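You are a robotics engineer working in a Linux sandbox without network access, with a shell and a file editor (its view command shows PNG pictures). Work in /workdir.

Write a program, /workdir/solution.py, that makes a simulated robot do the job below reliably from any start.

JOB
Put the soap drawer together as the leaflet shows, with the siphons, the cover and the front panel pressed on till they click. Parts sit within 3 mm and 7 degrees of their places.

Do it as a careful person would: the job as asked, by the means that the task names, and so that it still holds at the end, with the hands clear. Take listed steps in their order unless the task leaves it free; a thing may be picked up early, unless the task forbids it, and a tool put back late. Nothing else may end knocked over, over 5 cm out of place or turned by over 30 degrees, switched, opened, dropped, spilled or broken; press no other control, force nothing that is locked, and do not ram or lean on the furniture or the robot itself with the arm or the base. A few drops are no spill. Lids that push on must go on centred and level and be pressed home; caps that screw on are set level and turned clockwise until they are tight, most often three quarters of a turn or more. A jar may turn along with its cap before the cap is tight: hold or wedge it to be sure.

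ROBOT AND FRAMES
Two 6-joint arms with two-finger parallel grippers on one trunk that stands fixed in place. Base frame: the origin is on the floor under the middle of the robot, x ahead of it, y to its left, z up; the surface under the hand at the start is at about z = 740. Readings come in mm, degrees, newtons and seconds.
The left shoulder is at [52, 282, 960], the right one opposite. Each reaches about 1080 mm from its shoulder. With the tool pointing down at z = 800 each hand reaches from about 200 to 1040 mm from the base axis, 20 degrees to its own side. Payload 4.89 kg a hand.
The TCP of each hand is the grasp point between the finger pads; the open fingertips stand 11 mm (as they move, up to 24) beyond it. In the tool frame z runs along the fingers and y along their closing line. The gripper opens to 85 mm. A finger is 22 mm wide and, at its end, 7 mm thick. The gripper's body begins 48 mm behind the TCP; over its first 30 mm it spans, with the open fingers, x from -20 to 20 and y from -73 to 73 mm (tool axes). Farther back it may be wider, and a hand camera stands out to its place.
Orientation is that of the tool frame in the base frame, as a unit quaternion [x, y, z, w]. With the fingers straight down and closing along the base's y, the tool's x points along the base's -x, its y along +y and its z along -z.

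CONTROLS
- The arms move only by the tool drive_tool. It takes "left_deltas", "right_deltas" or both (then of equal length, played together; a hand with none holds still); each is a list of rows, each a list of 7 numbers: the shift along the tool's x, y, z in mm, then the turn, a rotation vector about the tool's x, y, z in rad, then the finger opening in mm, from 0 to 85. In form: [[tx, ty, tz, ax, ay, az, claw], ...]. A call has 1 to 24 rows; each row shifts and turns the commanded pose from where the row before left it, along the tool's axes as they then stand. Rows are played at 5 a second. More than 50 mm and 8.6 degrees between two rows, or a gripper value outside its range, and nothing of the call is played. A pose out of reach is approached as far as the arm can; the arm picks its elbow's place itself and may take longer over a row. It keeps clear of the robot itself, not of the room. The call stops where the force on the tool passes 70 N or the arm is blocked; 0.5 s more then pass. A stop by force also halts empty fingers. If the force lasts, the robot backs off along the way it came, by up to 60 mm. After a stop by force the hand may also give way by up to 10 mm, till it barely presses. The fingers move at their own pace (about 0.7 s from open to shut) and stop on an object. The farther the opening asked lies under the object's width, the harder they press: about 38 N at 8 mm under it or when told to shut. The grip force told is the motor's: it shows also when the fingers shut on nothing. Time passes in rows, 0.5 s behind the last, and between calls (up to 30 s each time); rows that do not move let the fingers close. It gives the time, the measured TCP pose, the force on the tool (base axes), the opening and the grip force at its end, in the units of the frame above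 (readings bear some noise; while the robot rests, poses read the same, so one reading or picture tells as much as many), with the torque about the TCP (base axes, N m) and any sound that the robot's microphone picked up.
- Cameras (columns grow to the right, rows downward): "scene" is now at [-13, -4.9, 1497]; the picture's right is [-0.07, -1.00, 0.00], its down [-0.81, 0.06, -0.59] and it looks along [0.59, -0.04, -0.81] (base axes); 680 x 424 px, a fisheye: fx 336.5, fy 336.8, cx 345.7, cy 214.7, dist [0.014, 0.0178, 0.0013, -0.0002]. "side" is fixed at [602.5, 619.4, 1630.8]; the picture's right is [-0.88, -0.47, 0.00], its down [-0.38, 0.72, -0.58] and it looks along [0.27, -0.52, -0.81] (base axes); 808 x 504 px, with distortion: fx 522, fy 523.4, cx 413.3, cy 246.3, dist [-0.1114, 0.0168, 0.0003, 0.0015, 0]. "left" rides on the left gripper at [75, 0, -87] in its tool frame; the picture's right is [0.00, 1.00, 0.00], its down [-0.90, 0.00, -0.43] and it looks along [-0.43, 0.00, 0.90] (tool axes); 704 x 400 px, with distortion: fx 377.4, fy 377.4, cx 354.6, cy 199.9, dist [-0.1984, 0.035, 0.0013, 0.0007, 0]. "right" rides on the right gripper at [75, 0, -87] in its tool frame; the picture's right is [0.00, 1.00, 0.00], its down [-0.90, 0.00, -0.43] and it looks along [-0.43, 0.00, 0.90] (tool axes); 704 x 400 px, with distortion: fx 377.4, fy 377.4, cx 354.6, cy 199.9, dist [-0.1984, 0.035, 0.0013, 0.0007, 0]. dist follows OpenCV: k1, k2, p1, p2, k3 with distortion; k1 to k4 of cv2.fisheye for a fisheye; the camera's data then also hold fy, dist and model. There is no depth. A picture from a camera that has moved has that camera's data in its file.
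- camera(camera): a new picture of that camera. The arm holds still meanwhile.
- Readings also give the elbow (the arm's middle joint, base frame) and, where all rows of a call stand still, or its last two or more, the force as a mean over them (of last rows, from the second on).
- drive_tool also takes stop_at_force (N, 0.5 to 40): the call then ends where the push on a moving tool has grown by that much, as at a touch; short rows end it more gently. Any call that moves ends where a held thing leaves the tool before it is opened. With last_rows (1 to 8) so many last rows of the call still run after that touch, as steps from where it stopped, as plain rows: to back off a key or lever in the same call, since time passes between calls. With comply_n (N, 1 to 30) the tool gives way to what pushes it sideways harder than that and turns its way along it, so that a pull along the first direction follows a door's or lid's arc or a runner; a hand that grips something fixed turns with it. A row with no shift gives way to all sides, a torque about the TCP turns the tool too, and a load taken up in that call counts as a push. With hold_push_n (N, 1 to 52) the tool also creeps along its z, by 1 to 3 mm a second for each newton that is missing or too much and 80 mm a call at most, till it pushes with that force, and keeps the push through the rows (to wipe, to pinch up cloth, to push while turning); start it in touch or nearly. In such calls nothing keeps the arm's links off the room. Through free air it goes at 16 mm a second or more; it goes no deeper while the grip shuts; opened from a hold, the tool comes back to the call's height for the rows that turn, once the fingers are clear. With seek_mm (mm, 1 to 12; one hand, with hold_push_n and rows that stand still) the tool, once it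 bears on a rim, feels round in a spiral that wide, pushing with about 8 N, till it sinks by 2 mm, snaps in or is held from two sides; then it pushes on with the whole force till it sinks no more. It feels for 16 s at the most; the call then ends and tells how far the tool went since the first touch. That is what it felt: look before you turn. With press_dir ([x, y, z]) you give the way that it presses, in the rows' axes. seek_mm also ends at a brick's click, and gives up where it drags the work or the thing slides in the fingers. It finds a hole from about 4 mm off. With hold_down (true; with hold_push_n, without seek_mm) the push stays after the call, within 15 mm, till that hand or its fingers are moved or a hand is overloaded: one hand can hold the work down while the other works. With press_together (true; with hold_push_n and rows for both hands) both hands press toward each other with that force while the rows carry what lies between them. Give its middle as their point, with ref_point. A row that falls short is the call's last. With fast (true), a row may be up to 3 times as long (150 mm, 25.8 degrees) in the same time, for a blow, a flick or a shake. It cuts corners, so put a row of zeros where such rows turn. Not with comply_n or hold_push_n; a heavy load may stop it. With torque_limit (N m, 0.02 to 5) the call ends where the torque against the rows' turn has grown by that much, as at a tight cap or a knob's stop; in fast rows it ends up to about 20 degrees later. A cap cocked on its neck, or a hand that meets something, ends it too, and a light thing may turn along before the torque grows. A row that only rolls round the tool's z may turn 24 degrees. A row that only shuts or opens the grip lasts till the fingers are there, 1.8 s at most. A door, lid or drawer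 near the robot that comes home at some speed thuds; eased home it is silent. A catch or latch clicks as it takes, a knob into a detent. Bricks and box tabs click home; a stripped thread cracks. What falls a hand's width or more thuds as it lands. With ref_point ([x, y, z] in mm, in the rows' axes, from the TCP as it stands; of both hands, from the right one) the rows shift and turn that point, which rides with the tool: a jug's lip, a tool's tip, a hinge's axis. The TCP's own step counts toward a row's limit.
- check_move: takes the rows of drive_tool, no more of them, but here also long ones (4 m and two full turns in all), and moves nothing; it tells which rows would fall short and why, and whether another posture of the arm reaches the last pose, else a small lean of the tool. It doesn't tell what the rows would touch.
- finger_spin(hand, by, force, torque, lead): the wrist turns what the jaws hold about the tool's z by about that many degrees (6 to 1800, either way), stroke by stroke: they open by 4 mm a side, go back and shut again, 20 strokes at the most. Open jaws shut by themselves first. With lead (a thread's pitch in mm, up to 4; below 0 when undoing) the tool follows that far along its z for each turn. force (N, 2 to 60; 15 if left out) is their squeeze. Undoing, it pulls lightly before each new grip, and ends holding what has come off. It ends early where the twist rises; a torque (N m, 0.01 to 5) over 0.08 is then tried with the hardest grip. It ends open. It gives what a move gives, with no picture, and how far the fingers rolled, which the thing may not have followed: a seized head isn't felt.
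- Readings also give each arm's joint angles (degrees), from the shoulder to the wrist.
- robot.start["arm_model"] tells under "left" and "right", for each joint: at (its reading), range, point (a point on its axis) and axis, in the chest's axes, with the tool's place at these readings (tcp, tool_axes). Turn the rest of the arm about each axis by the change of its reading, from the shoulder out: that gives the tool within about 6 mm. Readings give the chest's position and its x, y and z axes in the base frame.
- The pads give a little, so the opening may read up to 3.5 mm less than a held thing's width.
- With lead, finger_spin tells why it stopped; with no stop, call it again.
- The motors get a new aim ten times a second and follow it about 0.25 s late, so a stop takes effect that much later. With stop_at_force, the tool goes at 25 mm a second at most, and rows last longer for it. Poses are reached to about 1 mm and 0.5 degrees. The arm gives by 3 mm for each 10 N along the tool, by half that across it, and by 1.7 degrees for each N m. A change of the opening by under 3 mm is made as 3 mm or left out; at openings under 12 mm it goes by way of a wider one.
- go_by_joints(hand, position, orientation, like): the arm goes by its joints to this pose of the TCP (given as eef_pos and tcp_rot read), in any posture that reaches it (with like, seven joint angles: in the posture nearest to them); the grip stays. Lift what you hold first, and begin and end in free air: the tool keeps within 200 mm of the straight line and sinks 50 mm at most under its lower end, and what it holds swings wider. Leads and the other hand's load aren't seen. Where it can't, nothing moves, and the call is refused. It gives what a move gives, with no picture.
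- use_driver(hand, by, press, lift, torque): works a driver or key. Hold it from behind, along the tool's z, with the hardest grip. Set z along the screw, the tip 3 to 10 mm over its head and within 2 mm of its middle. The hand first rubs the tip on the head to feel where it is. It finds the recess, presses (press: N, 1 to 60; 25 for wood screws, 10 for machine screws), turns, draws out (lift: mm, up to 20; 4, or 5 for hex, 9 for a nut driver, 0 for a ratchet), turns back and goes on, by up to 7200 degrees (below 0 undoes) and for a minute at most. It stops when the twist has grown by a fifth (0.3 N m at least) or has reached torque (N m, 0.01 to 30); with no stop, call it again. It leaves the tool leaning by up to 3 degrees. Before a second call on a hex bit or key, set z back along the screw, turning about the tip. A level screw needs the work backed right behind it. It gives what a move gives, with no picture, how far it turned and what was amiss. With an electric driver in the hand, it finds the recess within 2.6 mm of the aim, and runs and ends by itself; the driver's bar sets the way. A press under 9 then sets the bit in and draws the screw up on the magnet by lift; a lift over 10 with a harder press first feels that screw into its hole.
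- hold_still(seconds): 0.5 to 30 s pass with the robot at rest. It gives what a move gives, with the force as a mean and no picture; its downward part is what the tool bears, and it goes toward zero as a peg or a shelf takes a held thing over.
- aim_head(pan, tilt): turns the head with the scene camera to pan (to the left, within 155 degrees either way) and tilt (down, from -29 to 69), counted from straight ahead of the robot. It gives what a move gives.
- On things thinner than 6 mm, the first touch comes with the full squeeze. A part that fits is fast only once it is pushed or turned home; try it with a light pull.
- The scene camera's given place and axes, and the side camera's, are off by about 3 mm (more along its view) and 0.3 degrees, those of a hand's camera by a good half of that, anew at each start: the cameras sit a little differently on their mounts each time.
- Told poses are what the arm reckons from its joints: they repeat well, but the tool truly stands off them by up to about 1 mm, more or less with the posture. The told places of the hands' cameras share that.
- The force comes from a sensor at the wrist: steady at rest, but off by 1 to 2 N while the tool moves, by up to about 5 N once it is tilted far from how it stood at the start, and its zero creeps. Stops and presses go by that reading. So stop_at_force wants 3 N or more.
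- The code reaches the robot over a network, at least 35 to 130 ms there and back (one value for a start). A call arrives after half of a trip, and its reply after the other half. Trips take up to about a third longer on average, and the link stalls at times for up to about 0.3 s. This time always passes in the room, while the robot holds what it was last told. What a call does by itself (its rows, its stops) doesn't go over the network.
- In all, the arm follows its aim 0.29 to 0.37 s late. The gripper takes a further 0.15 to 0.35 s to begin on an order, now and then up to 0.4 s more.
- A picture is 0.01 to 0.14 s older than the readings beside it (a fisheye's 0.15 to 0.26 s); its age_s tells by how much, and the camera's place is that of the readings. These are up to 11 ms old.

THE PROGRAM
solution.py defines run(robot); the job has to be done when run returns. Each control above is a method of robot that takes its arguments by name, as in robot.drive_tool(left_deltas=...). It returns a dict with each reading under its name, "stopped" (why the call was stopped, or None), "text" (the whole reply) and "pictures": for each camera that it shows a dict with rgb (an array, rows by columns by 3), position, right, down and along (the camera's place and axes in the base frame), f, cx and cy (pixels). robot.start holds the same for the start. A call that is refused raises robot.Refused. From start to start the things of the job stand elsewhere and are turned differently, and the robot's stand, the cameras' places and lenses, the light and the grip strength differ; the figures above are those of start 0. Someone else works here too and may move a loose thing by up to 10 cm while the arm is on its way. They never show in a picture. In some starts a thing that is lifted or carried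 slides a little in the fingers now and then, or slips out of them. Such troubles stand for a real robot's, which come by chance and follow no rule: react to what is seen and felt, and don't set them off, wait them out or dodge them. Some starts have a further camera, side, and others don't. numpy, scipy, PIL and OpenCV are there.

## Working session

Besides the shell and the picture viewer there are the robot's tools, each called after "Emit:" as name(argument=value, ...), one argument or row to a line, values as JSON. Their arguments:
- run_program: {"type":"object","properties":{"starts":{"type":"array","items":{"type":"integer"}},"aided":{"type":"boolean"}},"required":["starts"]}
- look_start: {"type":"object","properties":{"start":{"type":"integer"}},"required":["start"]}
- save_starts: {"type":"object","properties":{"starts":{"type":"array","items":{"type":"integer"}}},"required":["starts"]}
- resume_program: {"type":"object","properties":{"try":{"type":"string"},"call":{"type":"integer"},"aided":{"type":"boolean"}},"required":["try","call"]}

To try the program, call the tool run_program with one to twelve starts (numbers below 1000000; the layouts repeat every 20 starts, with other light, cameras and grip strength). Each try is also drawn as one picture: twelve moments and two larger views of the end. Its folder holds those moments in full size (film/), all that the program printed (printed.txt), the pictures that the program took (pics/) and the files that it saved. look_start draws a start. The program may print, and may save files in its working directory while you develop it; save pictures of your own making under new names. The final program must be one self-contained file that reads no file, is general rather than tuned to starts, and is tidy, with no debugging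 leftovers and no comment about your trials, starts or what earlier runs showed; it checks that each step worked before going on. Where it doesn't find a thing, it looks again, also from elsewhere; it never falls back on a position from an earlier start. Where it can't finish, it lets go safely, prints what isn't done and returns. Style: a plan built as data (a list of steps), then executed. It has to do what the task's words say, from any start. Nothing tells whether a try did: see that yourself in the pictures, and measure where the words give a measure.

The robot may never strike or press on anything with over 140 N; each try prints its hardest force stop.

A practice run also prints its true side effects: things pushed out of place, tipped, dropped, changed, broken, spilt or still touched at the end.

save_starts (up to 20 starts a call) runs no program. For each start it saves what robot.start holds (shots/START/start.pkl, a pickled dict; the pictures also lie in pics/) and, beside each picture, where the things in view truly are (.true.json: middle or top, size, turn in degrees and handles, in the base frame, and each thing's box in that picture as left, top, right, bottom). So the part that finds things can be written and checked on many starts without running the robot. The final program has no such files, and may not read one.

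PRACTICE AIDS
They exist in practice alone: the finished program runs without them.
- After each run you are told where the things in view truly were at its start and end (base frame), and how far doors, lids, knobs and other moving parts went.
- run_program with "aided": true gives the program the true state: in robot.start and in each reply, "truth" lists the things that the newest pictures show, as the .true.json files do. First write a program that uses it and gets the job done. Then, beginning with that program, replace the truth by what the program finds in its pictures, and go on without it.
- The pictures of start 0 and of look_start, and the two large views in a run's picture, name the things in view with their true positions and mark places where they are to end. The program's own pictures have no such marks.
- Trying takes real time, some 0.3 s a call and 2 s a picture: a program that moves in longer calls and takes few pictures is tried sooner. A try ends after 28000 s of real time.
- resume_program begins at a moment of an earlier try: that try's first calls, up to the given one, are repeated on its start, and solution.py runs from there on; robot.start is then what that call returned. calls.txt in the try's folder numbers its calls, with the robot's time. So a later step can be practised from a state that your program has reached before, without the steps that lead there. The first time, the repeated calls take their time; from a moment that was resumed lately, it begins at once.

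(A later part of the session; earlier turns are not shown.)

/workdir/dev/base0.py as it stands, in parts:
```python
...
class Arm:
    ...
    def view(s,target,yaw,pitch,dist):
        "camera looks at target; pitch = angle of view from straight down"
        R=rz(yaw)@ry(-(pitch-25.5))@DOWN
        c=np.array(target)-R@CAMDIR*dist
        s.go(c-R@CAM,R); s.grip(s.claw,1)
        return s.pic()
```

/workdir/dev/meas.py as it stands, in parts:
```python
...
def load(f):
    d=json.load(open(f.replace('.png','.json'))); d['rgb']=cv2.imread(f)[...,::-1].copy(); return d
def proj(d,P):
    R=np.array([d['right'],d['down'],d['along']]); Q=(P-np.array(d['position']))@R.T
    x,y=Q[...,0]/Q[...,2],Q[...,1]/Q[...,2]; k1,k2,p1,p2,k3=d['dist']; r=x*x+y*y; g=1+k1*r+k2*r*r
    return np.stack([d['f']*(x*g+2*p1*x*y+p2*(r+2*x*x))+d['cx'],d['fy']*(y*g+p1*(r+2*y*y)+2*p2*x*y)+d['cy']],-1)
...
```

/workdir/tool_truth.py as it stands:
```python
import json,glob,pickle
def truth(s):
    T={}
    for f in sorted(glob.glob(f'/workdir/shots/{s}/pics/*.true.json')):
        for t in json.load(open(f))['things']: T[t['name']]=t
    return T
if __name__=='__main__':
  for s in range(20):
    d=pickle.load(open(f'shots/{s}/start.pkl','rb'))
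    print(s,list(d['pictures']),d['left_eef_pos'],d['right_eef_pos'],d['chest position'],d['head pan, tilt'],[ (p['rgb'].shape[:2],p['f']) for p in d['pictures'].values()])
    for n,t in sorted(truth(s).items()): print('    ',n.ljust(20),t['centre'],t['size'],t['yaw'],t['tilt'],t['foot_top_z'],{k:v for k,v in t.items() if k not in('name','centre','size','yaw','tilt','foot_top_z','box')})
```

View /workdir/v/a.jpg

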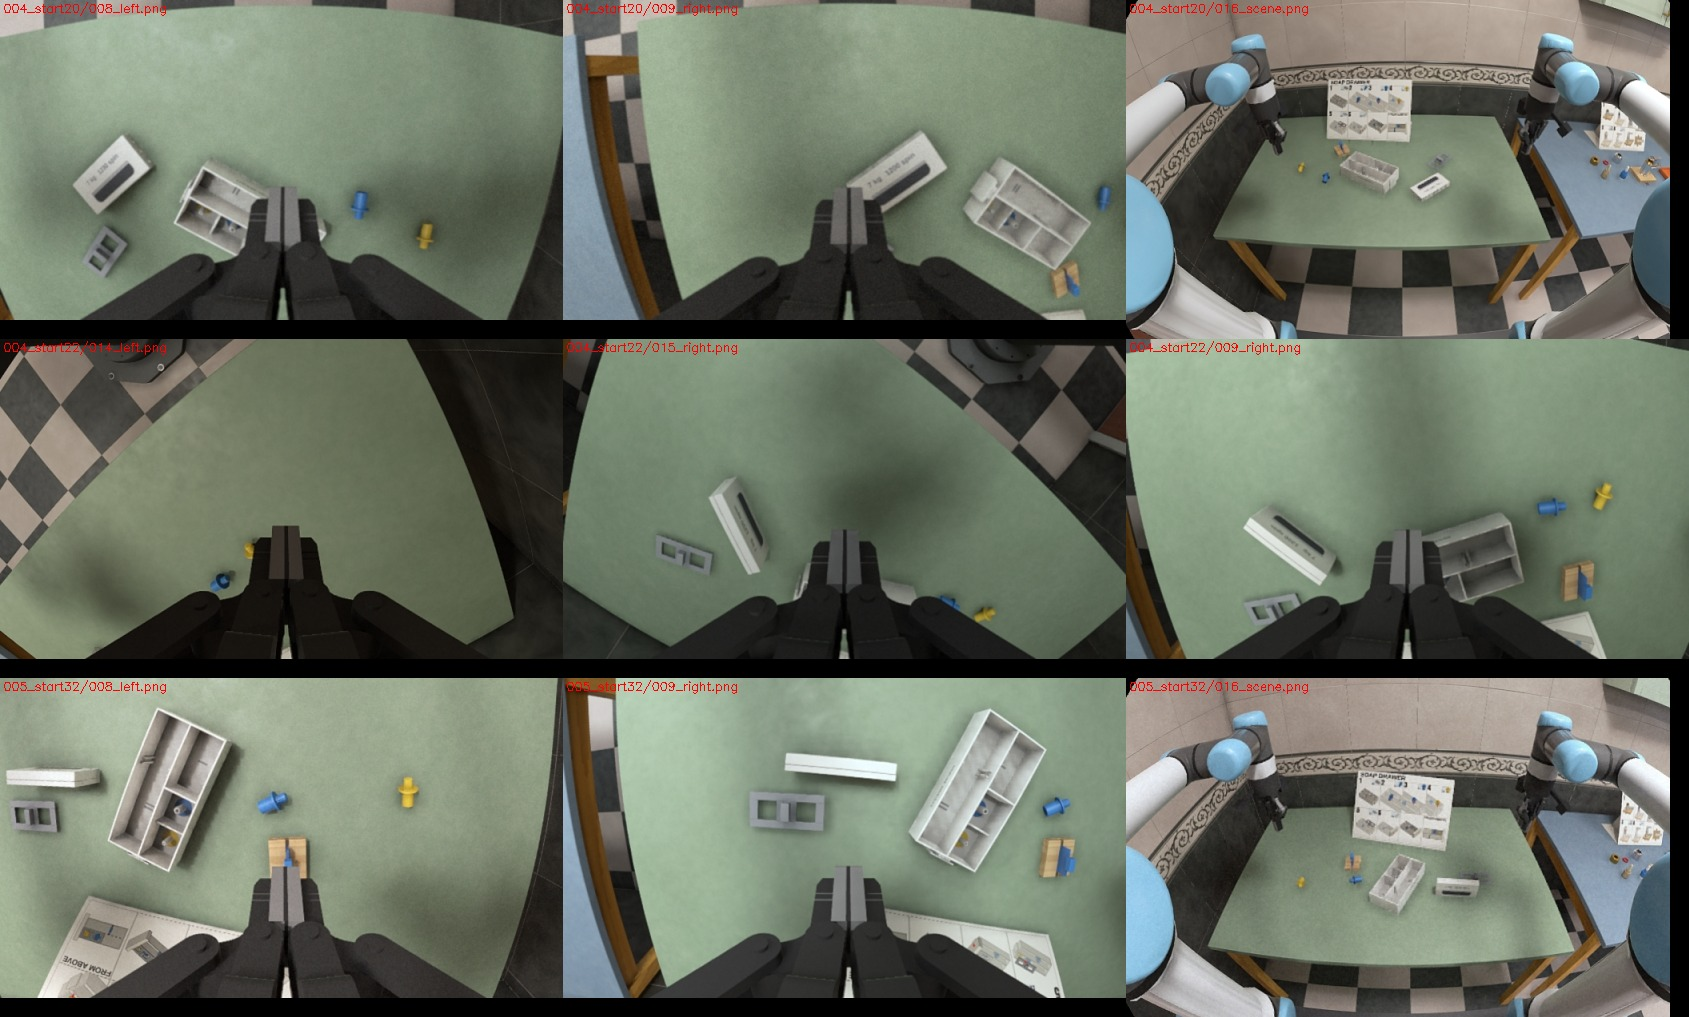

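```bash
mkdir -p /workdir/dev/src; cd /workdir/dev; cat > src/10_geometry.py <<'E'
import itertools
from dataclasses import dataclass, field

import cv2
import numpy as np
from scipy import ndimage
from scipy.spatial.transform import Rotation

# ----------------------------------------------------------------------------
# Poses (4 x 4 matrices, mm)
# ----------------------------------------------------------------------------

X, Y, Z = np.eye(3)
TABLE_Z = 740.0


def unit(v):
    return v / np.maximum(np.linalg.norm(v, axis=-1, keepdims=True), 1e-9)


def pose(rotation, position):
    T = np.eye(4)
    T[:3, :3], T[:3, 3] = rotation, position
    return T


def shift(*position):
    return pose(np.eye(3), np.ravel(position))


def turn(axis, degrees):
    return pose(cv2.Rodrigues(unit(np.asarray(axis, float)) * np.radians(degrees))[0], 0)


def twist(d):
    """The pose given by a shift (mm) and a rotation vector (degrees)."""
    return pose(cv2.Rodrigues(np.radians(d[3:]))[0], d[:3])


def inverse(T):
    return pose(T[:3, :3].T, -T[:3, :3].T @ T[:3, 3])


def carry(T, points):
    return np.asarray(points) @ T[:3, :3].T + T[:3, 3]


def rotation_vector(T):
    return Rotation.from_matrix(T[:3, :3]).as_rotvec()


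def angle_between(a, b):
    return float(np.degrees(np.arccos(np.clip(unit(a) @ unit(b), -1, 1))))


def turn_onto(a, b):
    """The smallest turn that takes direction a to direction b."""
    axis = np.cross(a, b)
    return turn(axis if np.linalg.norm(axis) > 1e-9 else X, angle_between(a, b))


def heading(v):
    return float(np.degrees(np.arctan2(v[1], v[0])))


def spread(low, high, step):
    """Middles of equal pieces, about one step long, that fill a range."""
    n = max(1, int(round((high - low) / step)))
    return low + (np.arange(n) + 0.5) * (high - low) / n


class Shape:
    """A rigid body made of boxes (x0, x1, y0, y1, z0, z1) and of upright
    cylinders (x, y, radius, z0, z1)."""

    def __init__(self, boxes=(), cylinders=(), step=3.0):
        boxes = np.array(boxes, float).reshape(-1, 3, 2)
        self.low, self.high = boxes[..., 0], boxes[..., 1]
        self.cylinders = np.array(cylinders, float).reshape(-1, 5)
        self.step = step
        edges = np.array([*self._box_edges(), *self._round_edges()])
        point, a, b = edges.transpose(1, 0, 2)
        beside = [self.distance(point + 0.2 * d) for d in (a + b, a - b, b - a)]
        self.edges = edges[np.min(beside, axis=0) > 0.05]
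        self.points = self.edges[:, 0]
        self.middle = (self.points.min(0) + self.points.max(0)) / 2
        self.radius = np.linalg.norm(self.points - self.middle, axis=1).max()

    def _box_edges(self):
        axes = np.eye(3)
        for ends in zip(self.low, self.high):
            for i, s, t in itertools.product(range(3), (0, 1), (0, 1)):
                j, k = (i + 1) % 3, (i + 2) % 3
                for v in spread(ends[0][i], ends[1][i], self.step):
                    point = v * axes[i] + ends[s][j] * axes[j] + ends[t][k] * axes[k]
                    yield point, (2 * s - 1) * axes[j], (2 * t - 1) * axes[k]

    def _round_edges(self):
        for x, y, radius, z0, z1 in self.cylinders:
            for a in spread(0, 2 * np.pi, self.step / radius):
                out = np.array([np.cos(a), np.sin(a), 0])
                yield [x, y, z0] + radius * out, out, -Z
                yield [x, y, z1] + radius * out, out, Z

    def distance(self, points):
        """Signed distance of points from the body."""
        p = points[..., None, :]
        x, y, radius, z0, z1 = self.cylinders.T
        beyond_box = np.maximum(self.low - p, p - self.high)
        beyond_round = np.stack([np.hypot(p[..., 0] - x, p[..., 1] - y) - radius,
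                                 np.maximum(z0 - p[..., 2], p[..., 2] - z1)], -1)
        each = [np.linalg.norm(np.maximum(d, 0), axis=-1) + np.minimum(d.max(-1), 0)
                for d in (beyond_box, beyond_round)]
        return np.concatenate(each, -1).min(-1)

    def cuts(self, starts, ends):
        """Which of the segments pass through the body."""
        p, d = starts[:, None], (ends - starts)[:, None] + 1e-9
        t0, t1 = (self.low - p) / d, (self.high - p) / d
        enter, leave = np.minimum(t0, t1).max(-1), np.maximum(t0, t1).min(-1)
        hit = (np.maximum(enter, 0) < np.minimum(leave, 1)).any(-1)
        x, y, radius, z0, z1 = self.cylinders.T
        px, py, square = p[..., 0] - x, p[..., 1] - y, d[..., 0] ** 2 + d[..., 1] ** 2
        mid = -(px * d[..., 0] + py * d[..., 1]) / square
        half = np.sqrt(np.maximum(mid ** 2 - (px ** 2 + py ** 2 - radius ** 2) / square, 0))
        t0, t1 = (z0 - p[..., 2]) / d[..., 2], (z1 - p[..., 2]) / d[..., 2]
        enter = np.maximum(np.maximum(np.minimum(t0, t1), mid - half), 0)
        leave = np.minimum(np.minimum(np.maximum(t0, t1), mid + half), 1)
        return hit | (enter < leave).any(-1)

    def visible_edges(self, eye, up):
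        """Edge points that an eye sees: each with its direction, the way into its
        visible face, and whether it borders a top face or lies on the outline."""
        point, a, b = self.edges.transpose(1, 0, 2)
        to_eye = unit(eye - point)
        sees_a, sees_b = (a * to_eye).sum(1) > 0, (b * to_eye).sum(1) > 0
        take_a = (sees_a & (~sees_b | (a @ up > b @ up)))[:, None]
        face, inward = np.where(take_a, a, b), -np.where(take_a, b, a)
        rows = [np.column_stack([point, np.cross(a, b), inward, a + b, face @ up > 0.6,
                                 sees_a != sees_b])[sees_a | sees_b]]
        for x, y, radius, z0, z1 in self.cylinders:
            away = np.hypot(eye[0] - x, eye[1] - y)
            for side in (-1, 1) if away > 1.5 * radius else ():
                angle = np.arctan2(eye[1] - y, eye[0] - x) + side * np.arccos(radius / away)
                out = np.array([np.cos(angle), np.sin(angle), 0])
                rows.append([[*([x, y, z] + radius * out), *Z, *-out, *out, 0, 1]
                             for z in spread(z0, z1, self.step)])
        rows = np.vstack(rows)
        rows = rows[~self.cuts(rows[:, :3] + 0.3 * rows[:, 9:12], eye)]
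        outside = rows[:, :3] + 0.3 * rows[:, 9:12]
        outline = (rows[:, 13] > 0) & ~self.cuts(outside, 4 * outside - 3 * eye)
        return rows[:, :3], rows[:, 3:6], rows[:, 6:9], rows[:, 12] > 0, outline


E
cat > t_col.py <<'E'
import sys; sys.path.insert(0,'..')
exec(open('src/10_geometry.py').read())
from tool_truth import truth
from meas import load,proj
import glob
np.set_printoptions(precision=2,suppress=True,linewidth=200)
rows={}
for s in range(20):
    T=truth(s)
    for f in glob.glob(f'../runs/00[45]_start{s+20}/pics/00[1-9]_*t.png')[:4]:
        d=load(f); im=cv2.GaussianBlur(d['rgb'].astype(np.float32),(0,0),1); L=np.log(im+8)
        tab=np.median(L[:200].reshape(-1,3),0)
        def feat(l): return [l.mean(), l[0]-l[1], l[2]-l[1]]
        rows.setdefault('table',[]).append(feat(tab))
        def add(k,n,p):
            t=T[n]; P=np.array(t['centre'])+turn(Z,t['yaw'])[:3,:3]@p; u=proj(d,P)
            if 5<u[0]<699 and 5<u[1]<225: rows.setdefault(k,[]).append(feat(L[int(u[1]+.5),int(u[0]+.5)]-tab))
        add('blue','softener siphon',[0,0,0]); add('yellow','bleach siphon',[0,0,0]); add('flap','liquid flap',[0,0,18]); add('wood','liquid flap',[20,20,-13]);add('wood','liquid flap',[-20,-20,-13])
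        add('cover','siphon cover',[0,0,11]); add('cover','siphon cover',[30,22,-2]); add('covhole','siphon cover',[30,0,-2]); add('drawer floor','soap drawer',[0,-28,15])
        if T['drawer front panel']['tilt']==0: add('panel top','drawer front panel',[0,0,36]); add('panel side','drawer front panel',[0,60,-20])
for k,v in rows.items(): print(k.ljust(13),len(v),*np.percentile(v,[1,10,50,90,99],axis=0).T)
E
python3 t_col.py; python3 - <<'E'
import cv2,numpy as np
out=[]
for f in ['004_start20/pics/008_left','004_start22/pics/015_right','005_start32/pics/008_left']:
    im=cv2.imread('/workdir/runs/'+f+'.png')[:300,:,::-1]; L=np.log(cv2.GaussianBlur(im.astype(np.float32),(0,0),.7)+8); L-=np.median(L[:200].reshape(-1,3),0)
    out.append(np.hstack([L[...,0]-L[...,1],L[...,2]-L[...,1],(L[...,0]+L[...,2])/2-L[...,1]+0.08*L.mean(-1)])*600+80)
cv2.imwrite('/workdir/v/a.jpg',cv2.resize(np.vstack(out).clip(0,255).astype(np.uint8),None,fx=.75,fy=.75,interpolation=cv2.INTER_AREA))
E
```

```text
table         80 [4.69 4.83 5.01 5.12 5.18] [-0.16 -0.13 -0.1  -0.07 -0.04] [-0.22 -0.18 -0.15 -0.13 -0.12]
blue          48 [-0.74 -0.5  -0.16 -0.    0.05] [-0.6  -0.58 -0.4  -0.26 -0.23] [0.45 0.47 0.52 0.58 0.61]
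panel top     26 [0.19 0.25 0.42 0.52 0.57] [0.07 0.08 0.09 0.1  0.11] [0.1  0.11 0.13 0.15 0.15]
panel side    32 [-0.19  0.06  0.34  0.5   0.57] [0.07 0.08 0.09 0.1  0.11] [0.03 0.07 0.11 0.14 0.15]
yellow        38 [-0.35 -0.27 -0.1   0.08  0.13] [0.21 0.22 0.25 0.28 0.28] [-1.01 -0.96 -0.82 -0.63 -0.39]
drawer floor  34 [-0.45 -0.3   0.14  0.27  0.34] [0.09 0.1  0.11 0.13 0.15] [0.07 0.08 0.11 0.12 0.13]
cover         28 [-0.14 -0.08  0.    0.12  0.16] [0.07 0.08 0.08 0.09 0.09] [0.15 0.16 0.16 0.17 0.17]
covhole       20 [-0.58 -0.46 -0.34 -0.1  -0.09] [-0.02 -0.01 -0.01  0.01  0.01] [-0.02 -0.01 -0.    0.01  0.02]
flap          11 [-0.3  -0.27 -0.2  -0.11 -0.09] [-0.47 -0.47 -0.43 -0.34 -0.32] [0.49 0.5  0.52 0.54 0.55]
wood          28 [-0.34 -0.03  0.06  0.12  0.18] [-0.37  0.15  0.25  0.27  0.27] [-0.15 -0.14 -0.12  0.11  0.49]
```

View /workdir/v/a.jpg

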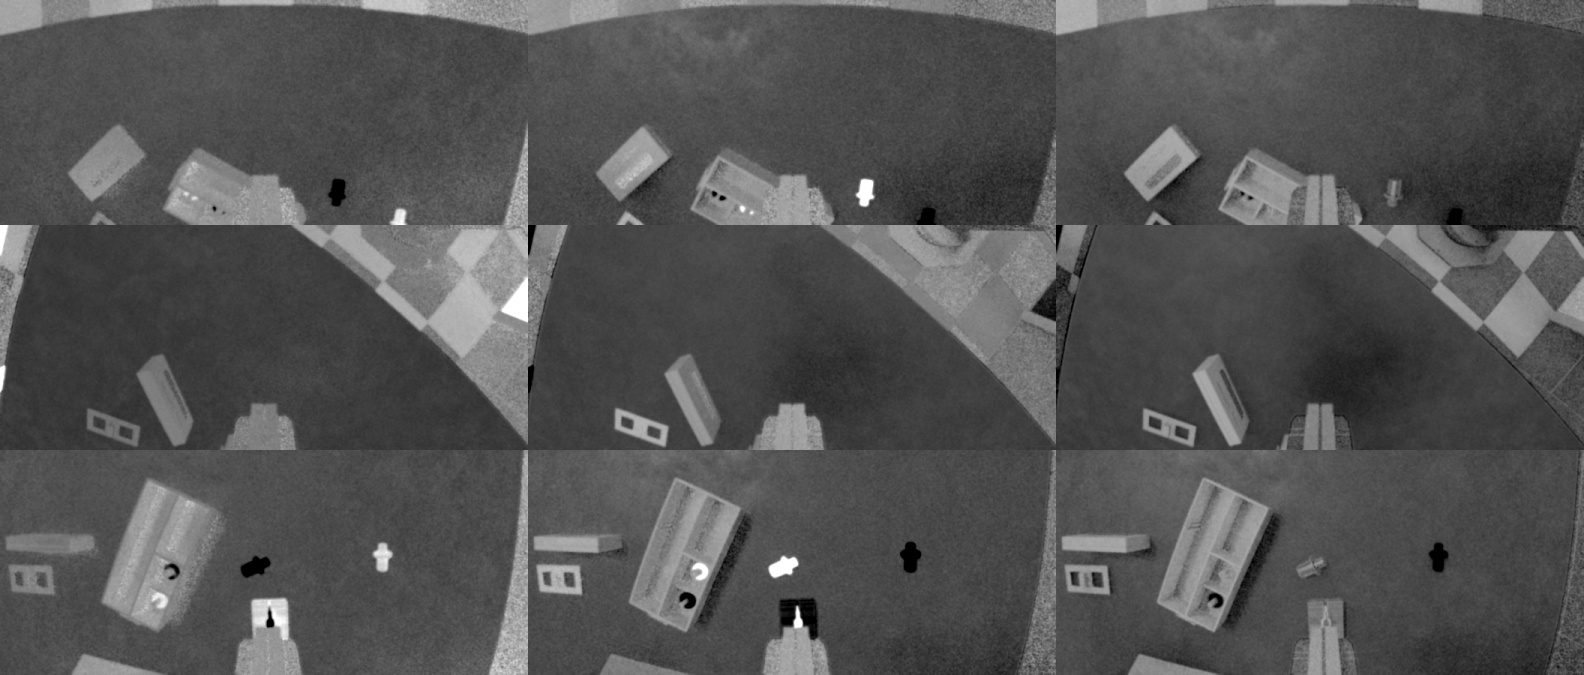

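```bash
cd /workdir/dev; cat > src/30_view.py <<'E'
# ----------------------------------------------------------------------------
# Pictures, and fitting the models to them
# ----------------------------------------------------------------------------

def sample(image, pixels, outside=None):
    """An image's values at an array of (column, row) places."""
    flat = pixels.reshape(-1, 2).astype(np.float32)
    grid = np.resize(flat, (len(flat) // 1000 + 1, 1000, 2))
    border = cv2.BORDER_REPLICATE if outside is None else cv2.BORDER_CONSTANT
    values = cv2.remap(image, grid, None, cv2.INTER_LINEAR, borderMode=border,
                       borderValue=outside or 0)
    channels = image.shape[2:]
    return values.reshape(-1, *channels)[:len(flat)].reshape(pixels.shape[:-1] + channels)


class View:
    """One picture: its camera, its colour classes and what the robot hides in it."""

    def __init__(self, picture, offset=0.0, robot_balls=(), table_hue=None):
        self.eye = np.array(picture["position"], float) + offset
        u, _, v = np.linalg.svd([picture["right"], picture["down"], picture["along"]])
        self.axes = u @ v
        self.focal = np.array([picture["f"], picture.get("fy", picture["f"])])
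        self.centre = np.array([picture["cx"], picture["cy"]])
        self.lens = np.append(picture.get("dist", []), np.zeros(5))[:5]
        self.fisheye = picture.get("model") == "fisheye"
        self.rgb = np.asarray(picture["rgb"], np.float32)
        self._classify(table_hue)
        self._draw_robot(np.reshape(robot_balls, (-1, 4)))

    def project(self, points):
        q = (points - self.eye) @ self.axes.T
        xy = q[..., :2] / np.maximum(q[..., 2:], 1.0)
        square = (xy ** 2).sum(-1, keepdims=True) + 1e-12
        if self.fisheye:
            angle = np.arctan(np.sqrt(square))
            xy = xy / np.sqrt(square) * angle * np.polyval([*self.lens[3::-1], 1], angle ** 2)
        else:
            k1, k2, p1, p2, k3 = self.lens
            square, skew = np.minimum(square, 3.0), np.array([p2, p1])
            xy = (xy * (np.polyval([k3, k2, k1, 1], square) + 2 * (xy @ skew)[..., None])
                  + square * skew)
        return xy * self.focal + self.centre

    def _classify(self, table_hue):
        """Soft masks of the colours, each judged against the table's own hue."""
        logs = np.log(cv2.GaussianBlur(self.rgb, (0, 0), 0.8) + 8)
        level = logs.mean(-1)
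        hue = logs - level[..., None]
        if table_hue is None:
            spots = np.array(list(itertools.product(range(450, 950, 10), range(-400, 400, 10),
                                                    [TABLE_Z])))
            pixels = self.project(spots)
            lit = sample(level, pixels, 0) > np.percentile(level, 25)
            table_hue = np.median(sample(hue, pixels[lit]), axis=0)
        self.table_hue = table_hue
        hue -= table_hue
        self.table = np.abs(hue).max(-1) < 0.035
        self.level = level - np.median(level[self.table] if self.table.any() else level)
        r, g, b = hue.transpose(2, 0, 1)
        classes = {
            "pale": ((r + b) / 2 - g + 0.05 * self.level - 0.025) / 0.06
                    - np.maximum(np.abs(r - b) - 0.18, 0) * 12,
            "blue": (b - r - 0.25) / 0.25,
            "yellow": (g - b - 0.2) / 0.2,
            "wood": np.minimum((r - b - 0.1) / 0.12, (0.4 - g + b) / 0.1),
            "dark": (0.05 - self.level) / 0.3,
        }
        self.classes = {name: np.clip(value, 0, 1) for name, value in classes.items()}

    def _draw_robot(self, balls):
        self.free_range = np.full(self.level.shape, 1e4, np.float32)
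        depth = (balls[:, :3] - self.eye) @ self.axes[2]
        reach = np.linalg.norm(balls[:, :3] - self.eye, axis=1)
        shown = (depth > 0.45 * reach) & (reach > 1.5 * balls[:, 3])
        ring = np.linspace(0, 2 * np.pi, 12, endpoint=False)[:, None]
        for i in sorted(np.flatnonzero(shown), key=lambda i: balls[i, 3] - reach[i]):
            ray = unit(balls[i, :3] - self.eye)
            u = unit(np.cross(ray, self.axes[1]))
            rim = balls[i, :3] + balls[i, 3] * (np.cos(ring) * u + np.sin(ring) * np.cross(ray, u))
            cv2.fillConvexPoly(self.free_range, np.rint(self.project(rim)).astype(np.int32),
                               float(reach[i] - balls[i, 3]))
        self.free_range = cv2.erode(self.free_range, np.ones((5, 5), np.uint8))

    def sees(self, points, covers=()):
        """Which points lie in the picture, behind neither the robot nor a cover (shape, pose)."""
        seen = (sample(self.free_range, self.project(points), 0)
                > np.linalg.norm(points - self.eye, axis=-1))
        for shape, T in covers:
            seen &= ~shape.cuts(carry(inverse(T), points), carry(inverse(T), self.eye))
        return seen


def edge_profiles(thing, T, frame, view, covers, offsets):
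    """Across each visible edge point of a thing: how much each pixel offset looks like
    that edge, and how far the point moves with each of the six motions in the frame."""
    to_thing = inverse(T)
    point, along, inward, top, outline = thing.shape.visible_edges(carry(to_thing, view.eye),
                                                                  to_thing[:3, 2])
    used = view.sees(carry(T, point), covers) & (outline | (top & (thing.shading > 0)))
    point, top, outline = carry(T, point[used]), top[used, None], outline[used, None]
    pixel = view.project(point)

    def moved(by):
        return view.project(point + by) - pixel

    tangent = unit(moved(0.1 * along[used] @ T[:3, :3].T))
    normal = tangent[:, ::-1] * [1, -1]
    normal *= -np.sign((normal * moved(0.1 * inward[used] @ T[:3, :3].T)).sum(1, keepdims=True))
    axes = frame[:3, :3].T
    motions = [*axes, *(np.radians(np.cross(axis, point - frame[:3, 3])) for axis in axes)]
    slopes = np.column_stack([10 * (moved(0.1 * m) * normal).sum(1) for m in motions])

    line = pixel[:, None] + offsets[:, None] * normal[:, None]
    colour = np.mean([sample(view.rgb, line + side * tangent[:, None])
                      for side in (-2, -1, 0, 1, 2)], axis=0)
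    fall = -ndimage.gaussian_filter1d(colour, 1.3, axis=1, order=1, mode="nearest")
    fall *= 40 / (colour.mean((1, 2), keepdims=True) + 30)
    lighter = fall.mean(-1)
    shading = np.where(top & thing.bright_top, lighter, 0.5 * np.abs(lighter))
    return np.maximum(thing.shading * shading + outline * (fall @ thing.tint), 0), slopes


@dataclass
class Fit:
    pose: np.ndarray
    support: float = 0.0  # share of the visible edge points that the pictures bear out
    count: int = 0        # number of those points


def fit(thing, guess, views, frame, doubt, covers=(), reaches=(14, 6, 4, 4)):
    """Fit a thing's edges to pictures. doubt gives the standard errors of the guess:
    three shifts (mm) and three turns (degrees) in the frame."""
    doubt, d = np.array(doubt, float), np.zeros(6)
    in_frame = inverse(frame) @ guess
    for reach in reaches:
        offsets = np.arange(-reach, reach + 0.1, 0.5)
        found = [edge_profiles(thing, frame @ twist(d) @ in_frame, frame @ shift(d[:3]), view,
                               covers, offsets) for view in views]
        response, slopes = (np.vstack(each) for each in zip(*found))
        if len(response) < 12:
            return Fit(guess)
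        strength = response / (response + 0.6)
        step = np.zeros(6)
        if reach > 8:
            tries = np.random.default_rng(0).normal(size=(4000, 6)) * doubt
            tries *= np.linspace(0, 1, len(tries))[:, None] ** 0.3
            blurred = ndimage.gaussian_filter1d(ndimage.maximum_filter1d(strength, 3), 3.0)
            index = np.clip(np.rint((tries @ slopes.T + reach) * 2), 0, len(offsets) - 1)
            score = blurred[np.arange(len(slopes)), index.astype(int)].mean(1)
            step = tries[np.argmax(score - 0.002 * ((tries / doubt) ** 2).sum(1))]
        before, here, after = response[:, :-2], response[:, 1:-1], response[:, 2:]
        peak = (here > before) & (here >= after) & (here > 0.15)
        place = offsets[1:-1] + peak * 0.25 * (after - before) / np.maximum(
            2 * here - before - after, 1e-6)
        strength = strength[:, 1:-1] * peak
        for width in np.geomspace(min(reach / 3, 2.5), 0.8, 6):
            near = np.exp(-0.5 * ((place - (slopes @ step)[:, None]) / width) ** 2)
            weight = strength ** 2 * near
            weight /= weight.sum(1, keepdims=True) + 0.08
            weight /= width ** 2 * max(1.0, len(slopes) / 150)
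            matrix = slopes.T @ (slopes * weight.sum(1, keepdims=True)) + np.diag(doubt ** -2)
            step = np.linalg.solve(matrix, slopes.T @ (weight * place).sum(1) - d / doubt ** 2)
        d += step
    agrees = np.abs(place - (slopes @ step)[:, None]) < 1.3
    support = np.minimum((strength * agrees).max(1) / 0.4, 1).mean()
    return Fit(frame @ twist(d) @ in_frame, float(support), len(slopes))


E
cat > dbg.py <<'E'
import json,glob,sys,pickle
sys.path.insert(0,'/workdir')
np.set_printoptions(precision=2,suppress=True,linewidth=200)
def loadpic(f):
    d=json.load(open(f.replace('.png','.json'))); d['rgb']=cv2.imread(f)[...,::-1].copy(); return d
def six(T): return np.r_[T[:3,3],np.degrees(rotation_vector(T))]
def overlay(view,items,sc=2,crop=None,pad=20,allp=False):
    im=cv2.resize(view.rgb[...,::-1].astype(np.uint8),None,fx=sc,fy=sc,interpolation=cv2.INTER_CUBIC); U=[]
    for shape,T in items:
        p,al,inw,top,out=shape.visible_edges(carry(inverse(T),view.eye),inverse(T)[:3,2]); P=carry(T,p); ok=view.sees(P); u=(view.project(P)+.5)*sc-.5; U.append(u)
        for a,o,t,l in zip(u,ok,top,out):
            if abs(a).max()<1e4: cv2.circle(im,(int(a[0]*8),int(a[1]*8)),8,(0,0,255) if o and (t or l) else (255,0,255) if o else (0,200,200),-1,cv2.LINE_AA,3)
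    if crop:
        c=(U[0].min(0)+U[0].max(0))/2; im=cv2.getRectSubPix(im,crop,(float(c[0]),float(c[1])))
    return im
def grid(ims,cols,out='/workdir/v/a.jpg'):
    h=max(i.shape[0] for i in ims);w=max(i.shape[1] for i in ims)
    ims=[cv2.copyMakeBorder(i,0,h-i.shape[0],0,w-i.shape[1],0) for i in ims]
    while len(ims)%cols: ims.append(np.zeros_like(ims[0]))
    cv2.imwrite(out,np.vstack([np.hstack(ims[i:i+cols]) for i in range(0,len(ims),cols)]),[cv2.IMWRITE_JPEG_QUALITY,90])
def ortho(view,T,o,u,v,ur,vr,s,g=5,gamma=1):
    U,V=np.meshgrid(np.arange(ur[0],ur[1],1/s),np.arange(vr[1],vr[0],-1/s))
    m=view.project(carry(T,np.array(o)+U[...,None]*u+V[...,None]*v)).astype(np.float32)
    im=cv2.remap(view.rgb[...,::-1].copy(),m[...,0],m[...,1],cv2.INTER_CUBIC); lo,hi=np.percentile(im,[.5,99.8]); im=(255*((im-lo)/(hi-lo)).clip(0,1)**gamma).astype(np.uint8); ov=im.copy()
    A=range(int(np.ceil(ur[0]/g))*g,ur[1],g);B=range(int(np.ceil(vr[0]/g))*g,vr[1],g)
    for a in A: x=int((a-ur[0])*s); cv2.line(ov,(x,0),(x,9999),(0,0,255),1)
    for a in B: y=int((vr[1]-a)*s); cv2.line(ov,(0,y),(9999,y),(0,0,255),1)
    im=cv2.addWeighted(im,.7,ov,.3,0)
    for a in A: cv2.putText(im,str(a),(int((a-ur[0])*s)+1,10),0,.35,(0,0,255),1)
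    for a in B: cv2.putText(im,str(a),(0,int((vr[1]-a)*s)-1),0,.35,(0,0,255),1)
    return im
E
cat > t_geo.py <<'E'
for f in ['src/10_geometry.py','src/30_view.py','dbg.py']: exec(open(f).read())
from types import SimpleNamespace as NS
w=2.5
D=NS(shape=Shape([(-110,110,-56,56,0,2.5),(-110,110,-56,-56+w,0,55),(-110,110,56-w,56,0,55),(-110,-110+w,-56,56,0,55),(110-w,110,-56,56,0,55),(-110,110,-1.25,1.25,0,55),(-11.25,-8.75,0,56,0,55)],step=3),shading=1,bright_top=True,tint=np.array([1,-2,1.]))
T0=shift(702,104,740)@turn(Z,-123)@shift(-4,0,0)
V={};TT={}
hue=View(loadpic('../runs/002_start6/pics/000_left.png')).table_hue
for r,ns in (('002',(24,28,31,35,39,42,47,51)),('003',(59,62,67,70,74,77,81))):
    for n in ns:
        v=V[n]=View(loadpic(f'../runs/{r}_start6/pics/{n:03d}_left.png'),table_hue=hue)
        v.free_range[cv2.dilate((v.rgb.max(-1)<50).astype(np.uint8),np.ones((25,25)))>0]=0
        F=fit(D,T0,[v],T0,[3,3,2,.5,.5,1]); TT[n]=F.pose
        if __name__=='__main__': print(n,six(inverse(T0)@F.pose),round(F.support,2),F.count)
if __name__=='__main__':
  grid([ortho(V[62],TT[62],[118,0,0],Y,Z,(-30,30),(25,60),10),ortho(V[67],TT[67],[0,-22,0],X,Z,(90,150),(25,60),10),ortho(V[70],TT[70],[0,0,47],Y,X,(-30,30),(95,130),10),
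  ortho(V[74],TT[74],[0,-6.25,0],X,Z,(-60,0),(20,55),10),ortho(V[39],TT[39],[0,0,2.5],X,Y,(-5,55),(10,45),10),ortho(V[39],TT[39],[0,0,2.5],X,Y,(50,110),(10,45),10),
  ortho(V[42],TT[42],[0,27.5,0],X,Z,(0,60),(10,45),10),ortho(V[42],TT[42],[0,27.5,0],X,Z,(50,110),(10,45),10),ortho(V[62],TT[62],[118,0,0],Y,Z,(-60,0),(-10,25),10)],3)
E
python3 t_geo.py
```

```text
24 [ 1.33  1.09  0.61 -0.12  0.15 -0.17] 0.98 466
28 [ 1.13  1.18  0.73  0.05  0.12 -0.08] 0.98 717
31 [-0.4   3.14  0.75 -0.02 -0.03 -0.18] 0.99 550
35 [-0.38  2.75  0.52 -0.07  0.01 -0.13] 0.99 636
39 [-2.09  1.47  0.66  0.1  -0.09 -0.17] 0.96 505
42 [-1.82  1.5   0.4   0.2  -0.14 -0.11] 0.99 659
47 [-0.46 -0.23  0.85  0.12  0.05 -0.17] 1.0 514
51 [-0.45 -0.22  0.56  0.05  0.05 -0.13] 0.99 585
59 [-0.69  3.17  0.8  -0.1   0.08 -0.17] 0.91 336
62 [-0.67  3.03  0.74 -0.08  0.06 -0.13] 0.93 456
67 [ 0.89  1.28  1.43  0.08  0.21 -0.05] 0.94 564
70 [ 1.08  1.73  1.3  -0.11  0.08 -0.16] 0.88 394
74 [ 1.12  1.1   0.95 -0.01  0.18 -0.02] 0.96 691
77 [ 1.08  0.98  1.01 -0.24  0.21 -0.1 ] 0.98 610
81 [ 0.91  1.1   1.12 -0.01  0.23 -0.06] 0.93 343
```

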